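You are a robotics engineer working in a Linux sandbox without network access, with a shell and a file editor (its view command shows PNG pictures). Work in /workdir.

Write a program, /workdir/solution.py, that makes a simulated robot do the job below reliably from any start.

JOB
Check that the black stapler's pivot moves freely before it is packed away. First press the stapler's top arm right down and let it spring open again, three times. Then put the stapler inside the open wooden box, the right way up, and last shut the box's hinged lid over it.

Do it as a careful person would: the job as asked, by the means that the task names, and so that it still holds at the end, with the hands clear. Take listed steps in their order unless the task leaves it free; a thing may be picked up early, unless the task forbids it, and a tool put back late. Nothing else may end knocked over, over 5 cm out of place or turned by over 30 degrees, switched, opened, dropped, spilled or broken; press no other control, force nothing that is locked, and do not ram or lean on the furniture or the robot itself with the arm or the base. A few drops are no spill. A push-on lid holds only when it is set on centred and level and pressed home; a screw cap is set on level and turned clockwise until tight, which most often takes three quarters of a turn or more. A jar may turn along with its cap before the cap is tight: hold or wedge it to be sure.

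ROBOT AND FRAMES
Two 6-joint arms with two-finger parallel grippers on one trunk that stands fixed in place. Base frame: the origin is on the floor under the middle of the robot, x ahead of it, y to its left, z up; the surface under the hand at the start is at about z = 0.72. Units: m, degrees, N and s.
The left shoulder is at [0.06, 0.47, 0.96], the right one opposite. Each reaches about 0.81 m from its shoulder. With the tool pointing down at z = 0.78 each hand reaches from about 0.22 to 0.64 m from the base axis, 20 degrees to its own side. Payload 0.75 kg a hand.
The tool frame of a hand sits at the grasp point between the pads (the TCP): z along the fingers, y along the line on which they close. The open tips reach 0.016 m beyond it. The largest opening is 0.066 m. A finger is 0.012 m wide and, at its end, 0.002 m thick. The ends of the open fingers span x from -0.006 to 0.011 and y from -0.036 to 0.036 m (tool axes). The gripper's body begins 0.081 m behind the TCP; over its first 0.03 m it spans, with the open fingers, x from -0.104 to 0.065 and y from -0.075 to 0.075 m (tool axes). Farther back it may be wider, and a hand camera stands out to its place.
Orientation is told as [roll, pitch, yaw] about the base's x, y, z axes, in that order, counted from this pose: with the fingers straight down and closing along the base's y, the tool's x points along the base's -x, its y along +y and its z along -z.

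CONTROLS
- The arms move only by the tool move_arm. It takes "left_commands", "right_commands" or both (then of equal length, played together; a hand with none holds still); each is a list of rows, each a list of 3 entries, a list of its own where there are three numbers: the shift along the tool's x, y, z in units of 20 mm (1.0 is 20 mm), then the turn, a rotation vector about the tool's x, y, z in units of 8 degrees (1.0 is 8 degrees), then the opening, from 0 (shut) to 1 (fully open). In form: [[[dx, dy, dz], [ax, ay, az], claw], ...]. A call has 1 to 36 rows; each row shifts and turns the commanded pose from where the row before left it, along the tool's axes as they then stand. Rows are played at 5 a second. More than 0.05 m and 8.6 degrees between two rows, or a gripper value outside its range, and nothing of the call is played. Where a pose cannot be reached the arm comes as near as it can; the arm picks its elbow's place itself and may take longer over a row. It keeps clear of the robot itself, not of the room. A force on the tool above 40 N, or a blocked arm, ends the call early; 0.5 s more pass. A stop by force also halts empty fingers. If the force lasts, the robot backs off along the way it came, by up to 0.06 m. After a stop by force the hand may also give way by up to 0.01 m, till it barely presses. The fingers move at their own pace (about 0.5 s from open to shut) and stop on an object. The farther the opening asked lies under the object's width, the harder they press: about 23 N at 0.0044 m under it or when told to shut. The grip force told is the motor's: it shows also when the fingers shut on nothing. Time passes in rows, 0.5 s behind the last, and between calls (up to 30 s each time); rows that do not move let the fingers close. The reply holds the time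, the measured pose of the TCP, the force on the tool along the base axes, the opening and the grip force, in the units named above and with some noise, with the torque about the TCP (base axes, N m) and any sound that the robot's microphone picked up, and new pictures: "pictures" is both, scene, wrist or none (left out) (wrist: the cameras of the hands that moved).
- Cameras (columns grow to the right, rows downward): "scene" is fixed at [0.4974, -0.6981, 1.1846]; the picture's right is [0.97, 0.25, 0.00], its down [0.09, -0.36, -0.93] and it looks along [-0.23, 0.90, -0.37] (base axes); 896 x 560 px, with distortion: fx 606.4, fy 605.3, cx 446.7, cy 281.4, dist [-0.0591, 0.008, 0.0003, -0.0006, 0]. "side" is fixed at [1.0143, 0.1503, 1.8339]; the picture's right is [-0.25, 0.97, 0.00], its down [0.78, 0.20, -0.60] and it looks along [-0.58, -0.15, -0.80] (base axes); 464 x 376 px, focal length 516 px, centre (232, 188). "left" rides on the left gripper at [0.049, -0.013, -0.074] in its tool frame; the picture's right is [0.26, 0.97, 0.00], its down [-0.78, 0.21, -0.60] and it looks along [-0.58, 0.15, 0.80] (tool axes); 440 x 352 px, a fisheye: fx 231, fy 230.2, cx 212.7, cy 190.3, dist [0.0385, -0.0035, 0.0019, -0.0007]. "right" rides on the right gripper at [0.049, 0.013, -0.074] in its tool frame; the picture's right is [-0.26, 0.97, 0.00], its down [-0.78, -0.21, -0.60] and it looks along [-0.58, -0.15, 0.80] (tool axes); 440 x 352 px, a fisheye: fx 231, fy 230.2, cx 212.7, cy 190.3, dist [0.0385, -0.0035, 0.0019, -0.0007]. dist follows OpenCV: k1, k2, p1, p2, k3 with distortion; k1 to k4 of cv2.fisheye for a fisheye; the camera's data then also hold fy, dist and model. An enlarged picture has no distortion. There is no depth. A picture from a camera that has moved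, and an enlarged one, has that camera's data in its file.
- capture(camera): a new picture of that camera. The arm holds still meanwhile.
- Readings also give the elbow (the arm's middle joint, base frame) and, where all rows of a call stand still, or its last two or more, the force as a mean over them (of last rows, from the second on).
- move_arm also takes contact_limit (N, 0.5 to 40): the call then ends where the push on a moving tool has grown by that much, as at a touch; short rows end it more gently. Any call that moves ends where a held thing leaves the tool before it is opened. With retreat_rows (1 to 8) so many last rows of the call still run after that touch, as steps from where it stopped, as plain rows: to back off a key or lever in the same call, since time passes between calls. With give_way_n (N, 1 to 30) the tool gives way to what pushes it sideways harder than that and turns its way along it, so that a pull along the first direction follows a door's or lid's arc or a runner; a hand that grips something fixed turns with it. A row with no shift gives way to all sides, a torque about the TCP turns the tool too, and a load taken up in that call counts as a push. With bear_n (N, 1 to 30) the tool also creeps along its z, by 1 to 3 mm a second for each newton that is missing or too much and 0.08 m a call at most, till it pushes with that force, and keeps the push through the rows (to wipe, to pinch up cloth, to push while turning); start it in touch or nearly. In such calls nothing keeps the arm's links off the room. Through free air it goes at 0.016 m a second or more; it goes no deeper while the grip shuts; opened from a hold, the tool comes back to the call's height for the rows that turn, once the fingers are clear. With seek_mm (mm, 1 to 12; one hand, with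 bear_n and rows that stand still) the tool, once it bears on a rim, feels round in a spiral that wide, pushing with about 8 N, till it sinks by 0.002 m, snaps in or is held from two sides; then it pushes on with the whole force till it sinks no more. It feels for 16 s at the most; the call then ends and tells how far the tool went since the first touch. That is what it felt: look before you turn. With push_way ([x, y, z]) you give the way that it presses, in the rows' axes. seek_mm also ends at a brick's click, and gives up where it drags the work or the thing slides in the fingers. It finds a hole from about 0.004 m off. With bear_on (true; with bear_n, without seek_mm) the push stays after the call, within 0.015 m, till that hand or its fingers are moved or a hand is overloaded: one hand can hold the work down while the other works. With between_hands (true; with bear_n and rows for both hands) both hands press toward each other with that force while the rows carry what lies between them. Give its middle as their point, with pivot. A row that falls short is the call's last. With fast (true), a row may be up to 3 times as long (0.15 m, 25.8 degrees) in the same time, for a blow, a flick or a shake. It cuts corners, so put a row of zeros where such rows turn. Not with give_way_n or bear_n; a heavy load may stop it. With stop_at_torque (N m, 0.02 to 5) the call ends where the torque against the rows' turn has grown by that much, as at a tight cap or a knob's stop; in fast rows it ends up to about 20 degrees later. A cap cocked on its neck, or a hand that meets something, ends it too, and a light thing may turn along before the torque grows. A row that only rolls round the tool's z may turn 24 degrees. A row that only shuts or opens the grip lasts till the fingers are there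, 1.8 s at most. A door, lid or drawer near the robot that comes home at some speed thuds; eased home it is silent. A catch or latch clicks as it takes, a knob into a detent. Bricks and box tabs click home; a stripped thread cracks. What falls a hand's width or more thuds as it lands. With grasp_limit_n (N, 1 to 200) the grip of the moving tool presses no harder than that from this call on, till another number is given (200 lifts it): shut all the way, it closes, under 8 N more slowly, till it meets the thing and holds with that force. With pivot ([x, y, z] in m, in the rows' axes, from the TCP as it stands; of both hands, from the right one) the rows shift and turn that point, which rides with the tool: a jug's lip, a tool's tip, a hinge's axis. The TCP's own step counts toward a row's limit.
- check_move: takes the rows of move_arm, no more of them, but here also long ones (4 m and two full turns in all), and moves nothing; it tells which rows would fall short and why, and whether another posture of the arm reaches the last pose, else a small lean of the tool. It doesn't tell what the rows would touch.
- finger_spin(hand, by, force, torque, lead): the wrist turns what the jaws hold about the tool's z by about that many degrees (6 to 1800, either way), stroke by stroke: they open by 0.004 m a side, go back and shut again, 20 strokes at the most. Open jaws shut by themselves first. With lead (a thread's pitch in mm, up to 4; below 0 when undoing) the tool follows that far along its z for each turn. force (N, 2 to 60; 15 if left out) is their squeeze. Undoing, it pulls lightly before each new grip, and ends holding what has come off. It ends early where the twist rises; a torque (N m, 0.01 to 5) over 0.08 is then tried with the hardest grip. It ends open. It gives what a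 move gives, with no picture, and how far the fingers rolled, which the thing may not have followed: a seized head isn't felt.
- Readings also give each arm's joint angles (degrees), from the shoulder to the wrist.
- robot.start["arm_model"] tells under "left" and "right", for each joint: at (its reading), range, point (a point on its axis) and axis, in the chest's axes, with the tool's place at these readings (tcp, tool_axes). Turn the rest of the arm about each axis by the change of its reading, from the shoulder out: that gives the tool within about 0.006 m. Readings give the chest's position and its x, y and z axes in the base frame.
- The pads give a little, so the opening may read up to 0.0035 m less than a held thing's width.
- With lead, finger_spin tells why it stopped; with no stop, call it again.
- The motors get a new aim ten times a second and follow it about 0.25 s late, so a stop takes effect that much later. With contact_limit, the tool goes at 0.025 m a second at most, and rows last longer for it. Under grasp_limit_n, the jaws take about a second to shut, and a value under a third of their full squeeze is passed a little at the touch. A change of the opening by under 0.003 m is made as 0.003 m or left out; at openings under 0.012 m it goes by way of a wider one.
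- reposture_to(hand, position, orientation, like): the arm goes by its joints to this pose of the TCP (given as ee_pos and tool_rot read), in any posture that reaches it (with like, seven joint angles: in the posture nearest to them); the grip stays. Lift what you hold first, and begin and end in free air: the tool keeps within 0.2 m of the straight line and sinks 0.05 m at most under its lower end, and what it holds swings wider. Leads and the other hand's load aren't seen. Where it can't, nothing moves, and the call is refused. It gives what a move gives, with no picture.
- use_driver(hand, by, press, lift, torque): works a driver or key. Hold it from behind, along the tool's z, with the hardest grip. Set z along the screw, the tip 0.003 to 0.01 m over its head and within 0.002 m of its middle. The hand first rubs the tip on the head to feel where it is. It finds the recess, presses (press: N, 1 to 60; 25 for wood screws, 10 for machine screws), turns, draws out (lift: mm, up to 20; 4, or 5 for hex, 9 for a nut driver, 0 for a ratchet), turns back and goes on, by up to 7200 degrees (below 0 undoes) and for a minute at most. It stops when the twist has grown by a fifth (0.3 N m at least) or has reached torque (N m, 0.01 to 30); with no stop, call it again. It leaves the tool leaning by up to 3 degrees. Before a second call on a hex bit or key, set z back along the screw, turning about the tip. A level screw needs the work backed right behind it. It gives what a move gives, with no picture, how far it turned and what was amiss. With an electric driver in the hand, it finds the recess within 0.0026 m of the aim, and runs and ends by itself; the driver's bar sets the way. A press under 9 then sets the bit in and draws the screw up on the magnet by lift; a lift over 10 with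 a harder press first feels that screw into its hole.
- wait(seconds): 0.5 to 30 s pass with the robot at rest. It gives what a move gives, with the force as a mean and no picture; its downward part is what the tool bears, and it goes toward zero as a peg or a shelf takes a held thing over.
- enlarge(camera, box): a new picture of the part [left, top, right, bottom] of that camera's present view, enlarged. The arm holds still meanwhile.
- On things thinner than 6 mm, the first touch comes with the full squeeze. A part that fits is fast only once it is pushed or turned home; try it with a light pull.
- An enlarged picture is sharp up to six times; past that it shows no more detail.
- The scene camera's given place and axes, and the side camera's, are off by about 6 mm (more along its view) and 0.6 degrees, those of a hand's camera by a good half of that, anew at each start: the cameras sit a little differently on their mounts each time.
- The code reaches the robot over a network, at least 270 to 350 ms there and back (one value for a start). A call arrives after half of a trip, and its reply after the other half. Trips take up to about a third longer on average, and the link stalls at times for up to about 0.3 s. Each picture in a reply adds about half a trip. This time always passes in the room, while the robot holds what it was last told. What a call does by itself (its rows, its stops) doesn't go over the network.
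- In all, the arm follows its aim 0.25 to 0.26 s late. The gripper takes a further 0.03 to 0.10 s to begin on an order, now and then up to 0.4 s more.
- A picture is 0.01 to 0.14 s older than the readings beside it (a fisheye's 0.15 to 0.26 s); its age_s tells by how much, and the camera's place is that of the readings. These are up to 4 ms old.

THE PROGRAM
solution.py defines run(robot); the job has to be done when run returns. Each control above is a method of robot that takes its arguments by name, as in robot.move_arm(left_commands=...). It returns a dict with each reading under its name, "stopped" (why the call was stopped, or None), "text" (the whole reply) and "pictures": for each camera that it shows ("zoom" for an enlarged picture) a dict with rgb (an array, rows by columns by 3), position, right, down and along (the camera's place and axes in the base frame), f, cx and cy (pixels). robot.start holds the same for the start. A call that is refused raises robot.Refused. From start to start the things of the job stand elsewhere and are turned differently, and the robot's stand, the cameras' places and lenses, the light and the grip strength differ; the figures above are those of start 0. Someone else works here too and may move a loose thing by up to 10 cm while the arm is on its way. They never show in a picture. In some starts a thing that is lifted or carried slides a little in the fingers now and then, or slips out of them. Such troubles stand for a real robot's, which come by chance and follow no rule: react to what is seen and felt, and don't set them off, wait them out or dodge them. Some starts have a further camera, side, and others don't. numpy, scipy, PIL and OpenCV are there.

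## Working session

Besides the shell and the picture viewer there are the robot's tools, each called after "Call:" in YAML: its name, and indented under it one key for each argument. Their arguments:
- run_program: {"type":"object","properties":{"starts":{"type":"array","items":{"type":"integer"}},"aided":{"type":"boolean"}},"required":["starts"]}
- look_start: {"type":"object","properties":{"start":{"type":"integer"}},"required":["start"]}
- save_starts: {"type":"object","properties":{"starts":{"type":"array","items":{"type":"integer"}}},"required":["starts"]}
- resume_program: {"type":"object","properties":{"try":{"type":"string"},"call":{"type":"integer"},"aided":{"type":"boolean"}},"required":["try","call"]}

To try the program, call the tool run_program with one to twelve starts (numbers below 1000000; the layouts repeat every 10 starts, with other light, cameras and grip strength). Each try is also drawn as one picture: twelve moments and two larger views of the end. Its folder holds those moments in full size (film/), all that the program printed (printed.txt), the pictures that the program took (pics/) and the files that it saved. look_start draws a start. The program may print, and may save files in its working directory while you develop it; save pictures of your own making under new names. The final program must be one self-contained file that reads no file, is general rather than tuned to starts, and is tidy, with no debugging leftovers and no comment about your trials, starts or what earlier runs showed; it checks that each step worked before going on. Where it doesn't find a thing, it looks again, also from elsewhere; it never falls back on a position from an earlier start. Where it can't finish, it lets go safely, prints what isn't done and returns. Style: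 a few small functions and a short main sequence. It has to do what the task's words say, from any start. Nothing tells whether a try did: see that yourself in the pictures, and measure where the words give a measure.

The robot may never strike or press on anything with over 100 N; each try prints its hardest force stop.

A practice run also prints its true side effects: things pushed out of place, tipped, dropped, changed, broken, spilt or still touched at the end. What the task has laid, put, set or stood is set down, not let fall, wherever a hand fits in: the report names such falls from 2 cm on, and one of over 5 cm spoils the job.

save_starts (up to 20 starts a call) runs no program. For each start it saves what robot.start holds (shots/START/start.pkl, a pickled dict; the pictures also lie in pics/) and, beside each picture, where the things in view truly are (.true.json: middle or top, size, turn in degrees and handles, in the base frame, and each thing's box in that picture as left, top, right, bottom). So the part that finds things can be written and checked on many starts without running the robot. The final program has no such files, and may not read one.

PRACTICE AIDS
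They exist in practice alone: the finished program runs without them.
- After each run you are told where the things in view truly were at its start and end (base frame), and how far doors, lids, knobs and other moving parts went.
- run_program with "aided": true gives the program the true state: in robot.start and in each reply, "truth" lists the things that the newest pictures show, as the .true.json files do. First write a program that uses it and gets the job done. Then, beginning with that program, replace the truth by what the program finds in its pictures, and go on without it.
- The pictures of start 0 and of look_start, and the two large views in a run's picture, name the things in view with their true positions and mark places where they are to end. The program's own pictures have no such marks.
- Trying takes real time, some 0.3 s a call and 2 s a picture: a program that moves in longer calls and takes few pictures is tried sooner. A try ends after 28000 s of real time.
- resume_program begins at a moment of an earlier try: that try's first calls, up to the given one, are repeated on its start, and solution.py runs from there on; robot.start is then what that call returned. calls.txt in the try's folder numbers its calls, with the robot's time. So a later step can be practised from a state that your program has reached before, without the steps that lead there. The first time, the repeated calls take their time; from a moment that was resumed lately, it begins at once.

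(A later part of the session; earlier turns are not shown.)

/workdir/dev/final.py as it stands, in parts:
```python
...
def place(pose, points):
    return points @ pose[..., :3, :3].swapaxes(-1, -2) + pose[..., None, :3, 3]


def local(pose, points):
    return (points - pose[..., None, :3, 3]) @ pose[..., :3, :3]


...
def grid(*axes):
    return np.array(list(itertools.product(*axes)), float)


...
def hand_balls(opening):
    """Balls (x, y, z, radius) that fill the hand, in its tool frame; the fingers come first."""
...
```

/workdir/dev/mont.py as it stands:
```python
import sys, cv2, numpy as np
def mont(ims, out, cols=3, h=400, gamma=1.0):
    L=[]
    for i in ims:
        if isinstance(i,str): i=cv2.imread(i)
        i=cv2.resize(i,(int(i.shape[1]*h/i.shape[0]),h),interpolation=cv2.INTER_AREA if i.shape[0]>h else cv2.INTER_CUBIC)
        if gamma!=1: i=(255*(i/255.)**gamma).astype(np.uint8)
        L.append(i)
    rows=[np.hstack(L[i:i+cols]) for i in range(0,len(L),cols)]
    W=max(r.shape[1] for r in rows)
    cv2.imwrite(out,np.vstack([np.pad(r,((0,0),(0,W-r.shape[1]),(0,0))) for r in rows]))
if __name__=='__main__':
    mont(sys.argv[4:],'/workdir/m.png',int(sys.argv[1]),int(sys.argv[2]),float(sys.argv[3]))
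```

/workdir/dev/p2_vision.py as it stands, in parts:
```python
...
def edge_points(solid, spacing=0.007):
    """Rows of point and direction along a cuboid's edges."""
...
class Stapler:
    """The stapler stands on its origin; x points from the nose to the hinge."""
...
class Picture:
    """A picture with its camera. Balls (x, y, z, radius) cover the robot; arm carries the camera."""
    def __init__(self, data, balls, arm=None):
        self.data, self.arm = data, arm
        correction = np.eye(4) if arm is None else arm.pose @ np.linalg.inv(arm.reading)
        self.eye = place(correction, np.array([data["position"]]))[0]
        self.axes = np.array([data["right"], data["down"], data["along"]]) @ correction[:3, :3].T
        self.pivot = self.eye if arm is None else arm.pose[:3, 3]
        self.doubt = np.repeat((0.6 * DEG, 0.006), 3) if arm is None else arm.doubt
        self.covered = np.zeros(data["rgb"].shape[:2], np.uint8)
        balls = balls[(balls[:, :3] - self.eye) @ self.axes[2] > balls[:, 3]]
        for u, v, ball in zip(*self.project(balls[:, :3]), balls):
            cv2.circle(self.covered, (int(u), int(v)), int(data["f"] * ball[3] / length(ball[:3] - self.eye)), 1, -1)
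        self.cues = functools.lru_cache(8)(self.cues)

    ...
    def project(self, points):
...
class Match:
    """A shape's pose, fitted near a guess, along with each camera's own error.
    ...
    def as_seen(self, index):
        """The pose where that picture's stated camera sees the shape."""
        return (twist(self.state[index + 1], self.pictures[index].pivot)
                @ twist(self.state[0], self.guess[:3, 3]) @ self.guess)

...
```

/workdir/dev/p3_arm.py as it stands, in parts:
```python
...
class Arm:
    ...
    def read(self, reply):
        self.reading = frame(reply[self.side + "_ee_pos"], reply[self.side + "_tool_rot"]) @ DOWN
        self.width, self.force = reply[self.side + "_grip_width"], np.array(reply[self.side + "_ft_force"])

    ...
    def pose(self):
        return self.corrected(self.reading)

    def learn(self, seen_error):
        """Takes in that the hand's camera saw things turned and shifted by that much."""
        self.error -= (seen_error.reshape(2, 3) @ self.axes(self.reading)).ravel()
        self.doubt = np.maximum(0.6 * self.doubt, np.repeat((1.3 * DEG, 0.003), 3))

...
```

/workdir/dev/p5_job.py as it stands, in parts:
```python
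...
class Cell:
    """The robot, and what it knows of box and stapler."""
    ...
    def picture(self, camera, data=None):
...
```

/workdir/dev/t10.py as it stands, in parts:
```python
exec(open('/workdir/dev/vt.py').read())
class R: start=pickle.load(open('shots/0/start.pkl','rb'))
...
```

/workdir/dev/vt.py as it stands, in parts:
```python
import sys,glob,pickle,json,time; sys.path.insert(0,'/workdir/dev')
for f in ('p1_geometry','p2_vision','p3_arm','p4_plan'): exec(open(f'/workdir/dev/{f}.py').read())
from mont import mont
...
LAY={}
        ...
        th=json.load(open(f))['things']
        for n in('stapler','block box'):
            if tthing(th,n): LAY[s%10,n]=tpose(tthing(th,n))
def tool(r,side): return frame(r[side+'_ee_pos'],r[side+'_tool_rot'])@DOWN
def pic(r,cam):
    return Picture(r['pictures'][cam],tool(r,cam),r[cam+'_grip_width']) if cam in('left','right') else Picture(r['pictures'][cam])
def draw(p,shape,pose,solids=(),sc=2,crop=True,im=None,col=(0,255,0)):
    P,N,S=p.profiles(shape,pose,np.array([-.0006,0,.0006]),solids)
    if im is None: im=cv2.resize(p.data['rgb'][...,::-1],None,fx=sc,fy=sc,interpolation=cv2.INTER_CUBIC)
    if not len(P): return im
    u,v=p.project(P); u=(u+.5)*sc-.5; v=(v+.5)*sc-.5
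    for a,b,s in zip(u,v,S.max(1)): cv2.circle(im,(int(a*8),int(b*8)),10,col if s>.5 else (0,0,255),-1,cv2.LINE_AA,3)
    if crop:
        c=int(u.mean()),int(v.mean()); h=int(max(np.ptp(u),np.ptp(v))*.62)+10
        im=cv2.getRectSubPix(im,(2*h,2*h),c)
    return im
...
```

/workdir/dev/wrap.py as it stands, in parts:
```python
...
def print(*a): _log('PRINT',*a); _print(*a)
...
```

View /workdir/m.png

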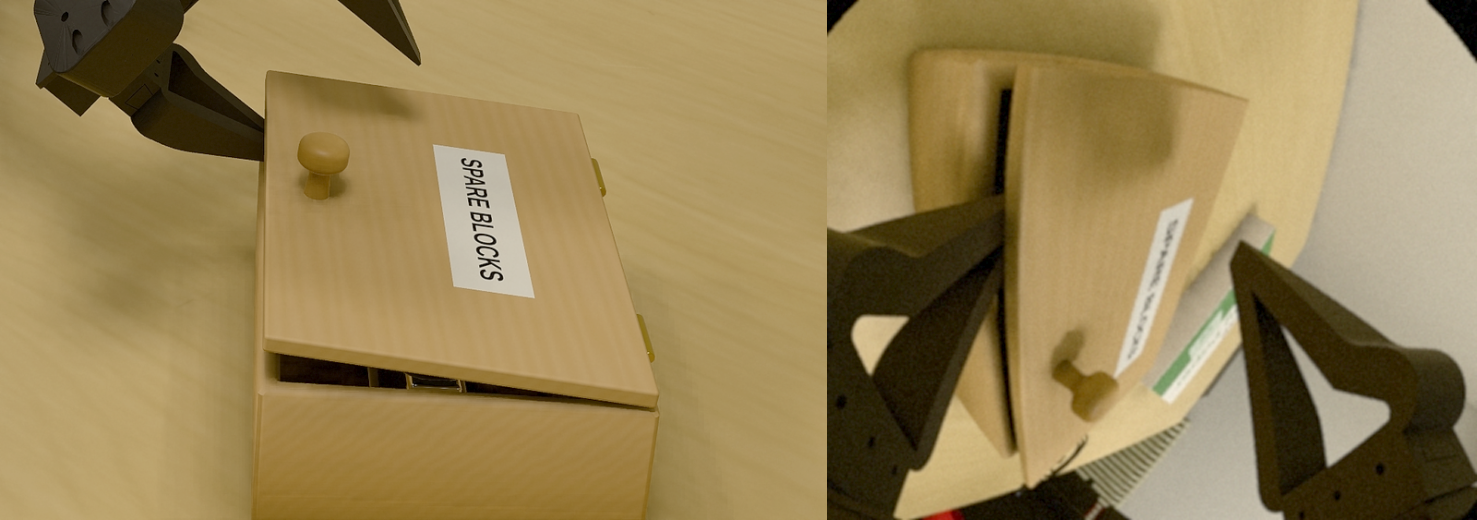

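```bash
cd /workdir; export OMP_NUM_THREADS=1 OPENBLAS_NUM_THREADS=1; ls runs/007_start1/pics; sed -i "s/'p4_plan')/'p4_plan','p5_job')/" dev/vt.py; python3 - <<'E'
s=open('dev/vt.py').read()
old=s[s.index('def pic('):s.index('def draw(')]
new='''def cell_of(r):
    class R: start=r
    return Cell(R)
def pic(r,cam): return cell_of(r).picture(cam,r['pictures'][cam])
'''
open('dev/vt.py','w').write(s.replace(old,new))
E
cat > dev/t12.py <<'E'
exec(open('/workdir/dev/vt.py').read())
P,PL=pickle.load(open('runs/006_start1/log.pkl','rb'))
f=glob.glob('runs/007_start1/pics/*left.json')[-1]; d=json.load(open(f)); print({k:v for k,v in d.items()}); d['rgb']=cv2.imread(f[:-4]+'png')[...,::-1]
r=dict(P[0][1]); ax=np.array([d['right'],d['down'],d['along']]); w=[x for n,x in P if 'left' in x['pictures']][0]; c=w['pictures']['left']
C=lambda c:np.r_[np.c_[np.array([c['right'],c['down'],c['along']]).T,c['position']],[[0,0,0,1]]]
H=C(d)@np.linalg.inv(C(c))@tool(w,'left'); cell=cell_of(w); a=cell.arms[0]; a.reading=H; a.width=.066
print(H[:3,3])
for ang in (5,6,7):
    p=cell.picture('left',d); G=LAY[1,'block box']; m=Match(Box(ang),G,[p],np.full(6,1e-4)); a.error*=0; a.learn(m.state[1]); a.doubt=np.repeat((3*DEG,.006),3)
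    print(m.score,a.error*np.repeat((1/DEG,1000),3),a.pose[:3,3],local(G,place(a.pose,np.array([[0.002,.034,.016],[0.002,-.034,.016]])))); a.error*=0
E
python3 dev/t12.py
```

```text
118_zoom.json
118_zoom.png
119_left.json
119_left.png
120_side.json
120_side.png
{'position': [0.3952, 0.223, 0.8671], 'right': [0.6462, 0.2141, 0.7326], 'down': [-0.3014, -0.8103, 0.5027], 'along': [0.7011, -0.5457, -0.4589], 'f': 231.0, 'cx': 212.7, 'cy': 190.3, 'fy': 230.2, 'dist': [0.0385, -0.0035, 0.0019, -0.0007], 'model': 'fisheye', 'age_s': 0.225}Traceback (most recent call last):
  File "/workdir/dev/t12.py", line 6, in <module>
    H=C(d)@np.linalg.inv(C(c))@tool(w,'left'); cell=cell_of(w); a=cell.arms[0]; a.reading=H; a.width=.066
                               ~~~~^^^^^^^^^^
  File "<string>", line 15, in tool
KeyError: 'left_ee_pos'
```

```bash
cd /workdir; export OMP_NUM_THREADS=1 OPENBLAS_NUM_THREADS=1; sed -i "s/w=\[x for n,x in P if 'left' in x\['pictures'\]\]\[0\]/w=pickle.load(open('shots\/1\/start.pkl','rb'))/; s/print({k:v for k,v in d.items()}); //" dev/t12.py; python3 dev/t12.py
```

```text
[0.4592 0.1771 0.8238]
0.732187615289223 [ -1.4952  -2.751    1.0289 -17.6524   9.6187 -10.7843] [0.4518 0.1565 0.8302] [[ 0.0045 -0.0582  0.1248]
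 [ 0.05   -0.0607  0.0744]]
0.7408153620549608 [ -1.5645  -2.7769   0.9793 -17.5926   9.5929 -11.0349] [0.4516 0.1565 0.8304] [[ 0.0047 -0.0582  0.125 ]
 [ 0.0502 -0.0607  0.0745]]
0.7599587907343176 [ -1.8103  -2.7096   0.9376 -17.7583   9.202  -11.3493] [0.4511 0.1566 0.8303] [[ 0.0053 -0.0582  0.1251]
 [ 0.0506 -0.0607  0.0744]]
```

```bash
cd /workdir; export OMP_NUM_THREADS=1 OPENBLAS_NUM_THREADS=1; cat >> dev/t12.py <<'E'
p=cell.picture('left',d); m=Match(Box(6),G,[p],np.full(6,1e-4)); im=draw(p,m.shape,m.as_seen(0),sc=3,crop=False)
for P,col in ((place(H,grid((-.006,.011),(-.034,.034),[.016])),(255,0,255)),(place(H,hand_balls(.066)[:28,:3]),(255,255,0)),(place(m.as_seen(0),np.vstack([edge_points(s,.003) for s in m.shape.hull[:2]])[:,:3]),(255,255,255))):
    for u,v in zip(*p.project(P)): cv2.circle(im,(int(u*3+1),int(v*3+1)),3 if col[1]==0 else 1,col,-1)
cv2.imwrite('m.png',im[:1000])
E
python3 dev/t12.py >/dev/null
```

```text
(no output)
```

View /workdir/m.png

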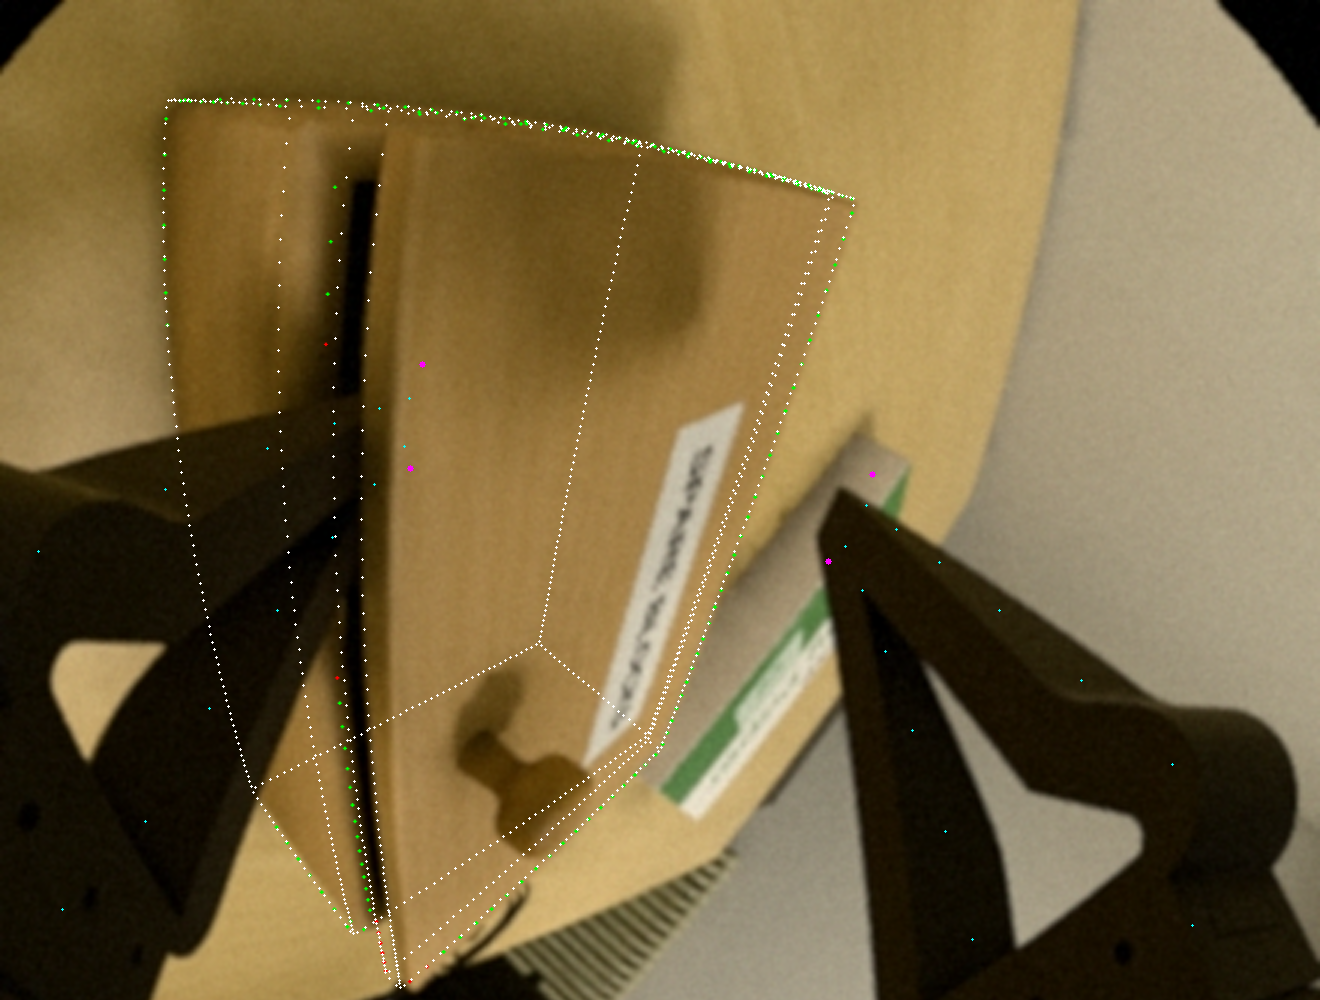

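```bash
cd /workdir; export OMP_NUM_THREADS=1 OPENBLAS_NUM_THREADS=1; cat > dev/see.py <<'E'
# usage: see.py run  n1,n2,...   (SEE lines, drawn with their fit)  or cN (raw capture number N)
exec(open('/workdir/dev/vt.py').read())
P,PL=pickle.load(open(glob.glob(f'runs/{sys.argv[1]}*')[0]+'/log.pkl','rb')); ims=[]
for w in sys.argv[2].split(','):
    if w[0]=='c':
        for n,r in P:
            if n==int(w[1:]): ims+=[(255*(x['rgb'][...,::-1]/255.)**.75).astype(np.uint8) for x in r['pictures'].values()]
        continue
    for n,name,ang,pics,sol in PL:
        if n==int(w.rstrip('w')):
            for k,data,eye,axes,cov,T in pics:
                if w[-1]=='w' and data.get('model')!='fisheye': continue
                p=Picture(data,np.zeros((0,4))); p.eye,p.axes,p.covered=eye,axes,cov
                im=cv2.resize((255*(data['rgb'][...,::-1]/255.)**.75).astype(np.uint8),None,fx=2,fy=2,interpolation=cv2.INTER_CUBIC)
                cs=cv2.findContours(cv2.resize(cov,None,fx=2,fy=2),cv2.RETR_LIST,cv2.CHAIN_APPROX_NONE)[0]; cv2.drawContours(im,cs,-1,(255,128,0),1)
                ims.append(draw(p,Stapler() if ang is None else Box(ang),T,sol,2,data.get('model')!='fisheye',im))
mont(ims,'m.png',int(sys.argv[3]) if len(sys.argv)>3 else 4,int(sys.argv[4]) if len(sys.argv)>4 else 400)
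E
python3 dev/see.py 006 6,62,c76,85w
```

```text
(no output)
```

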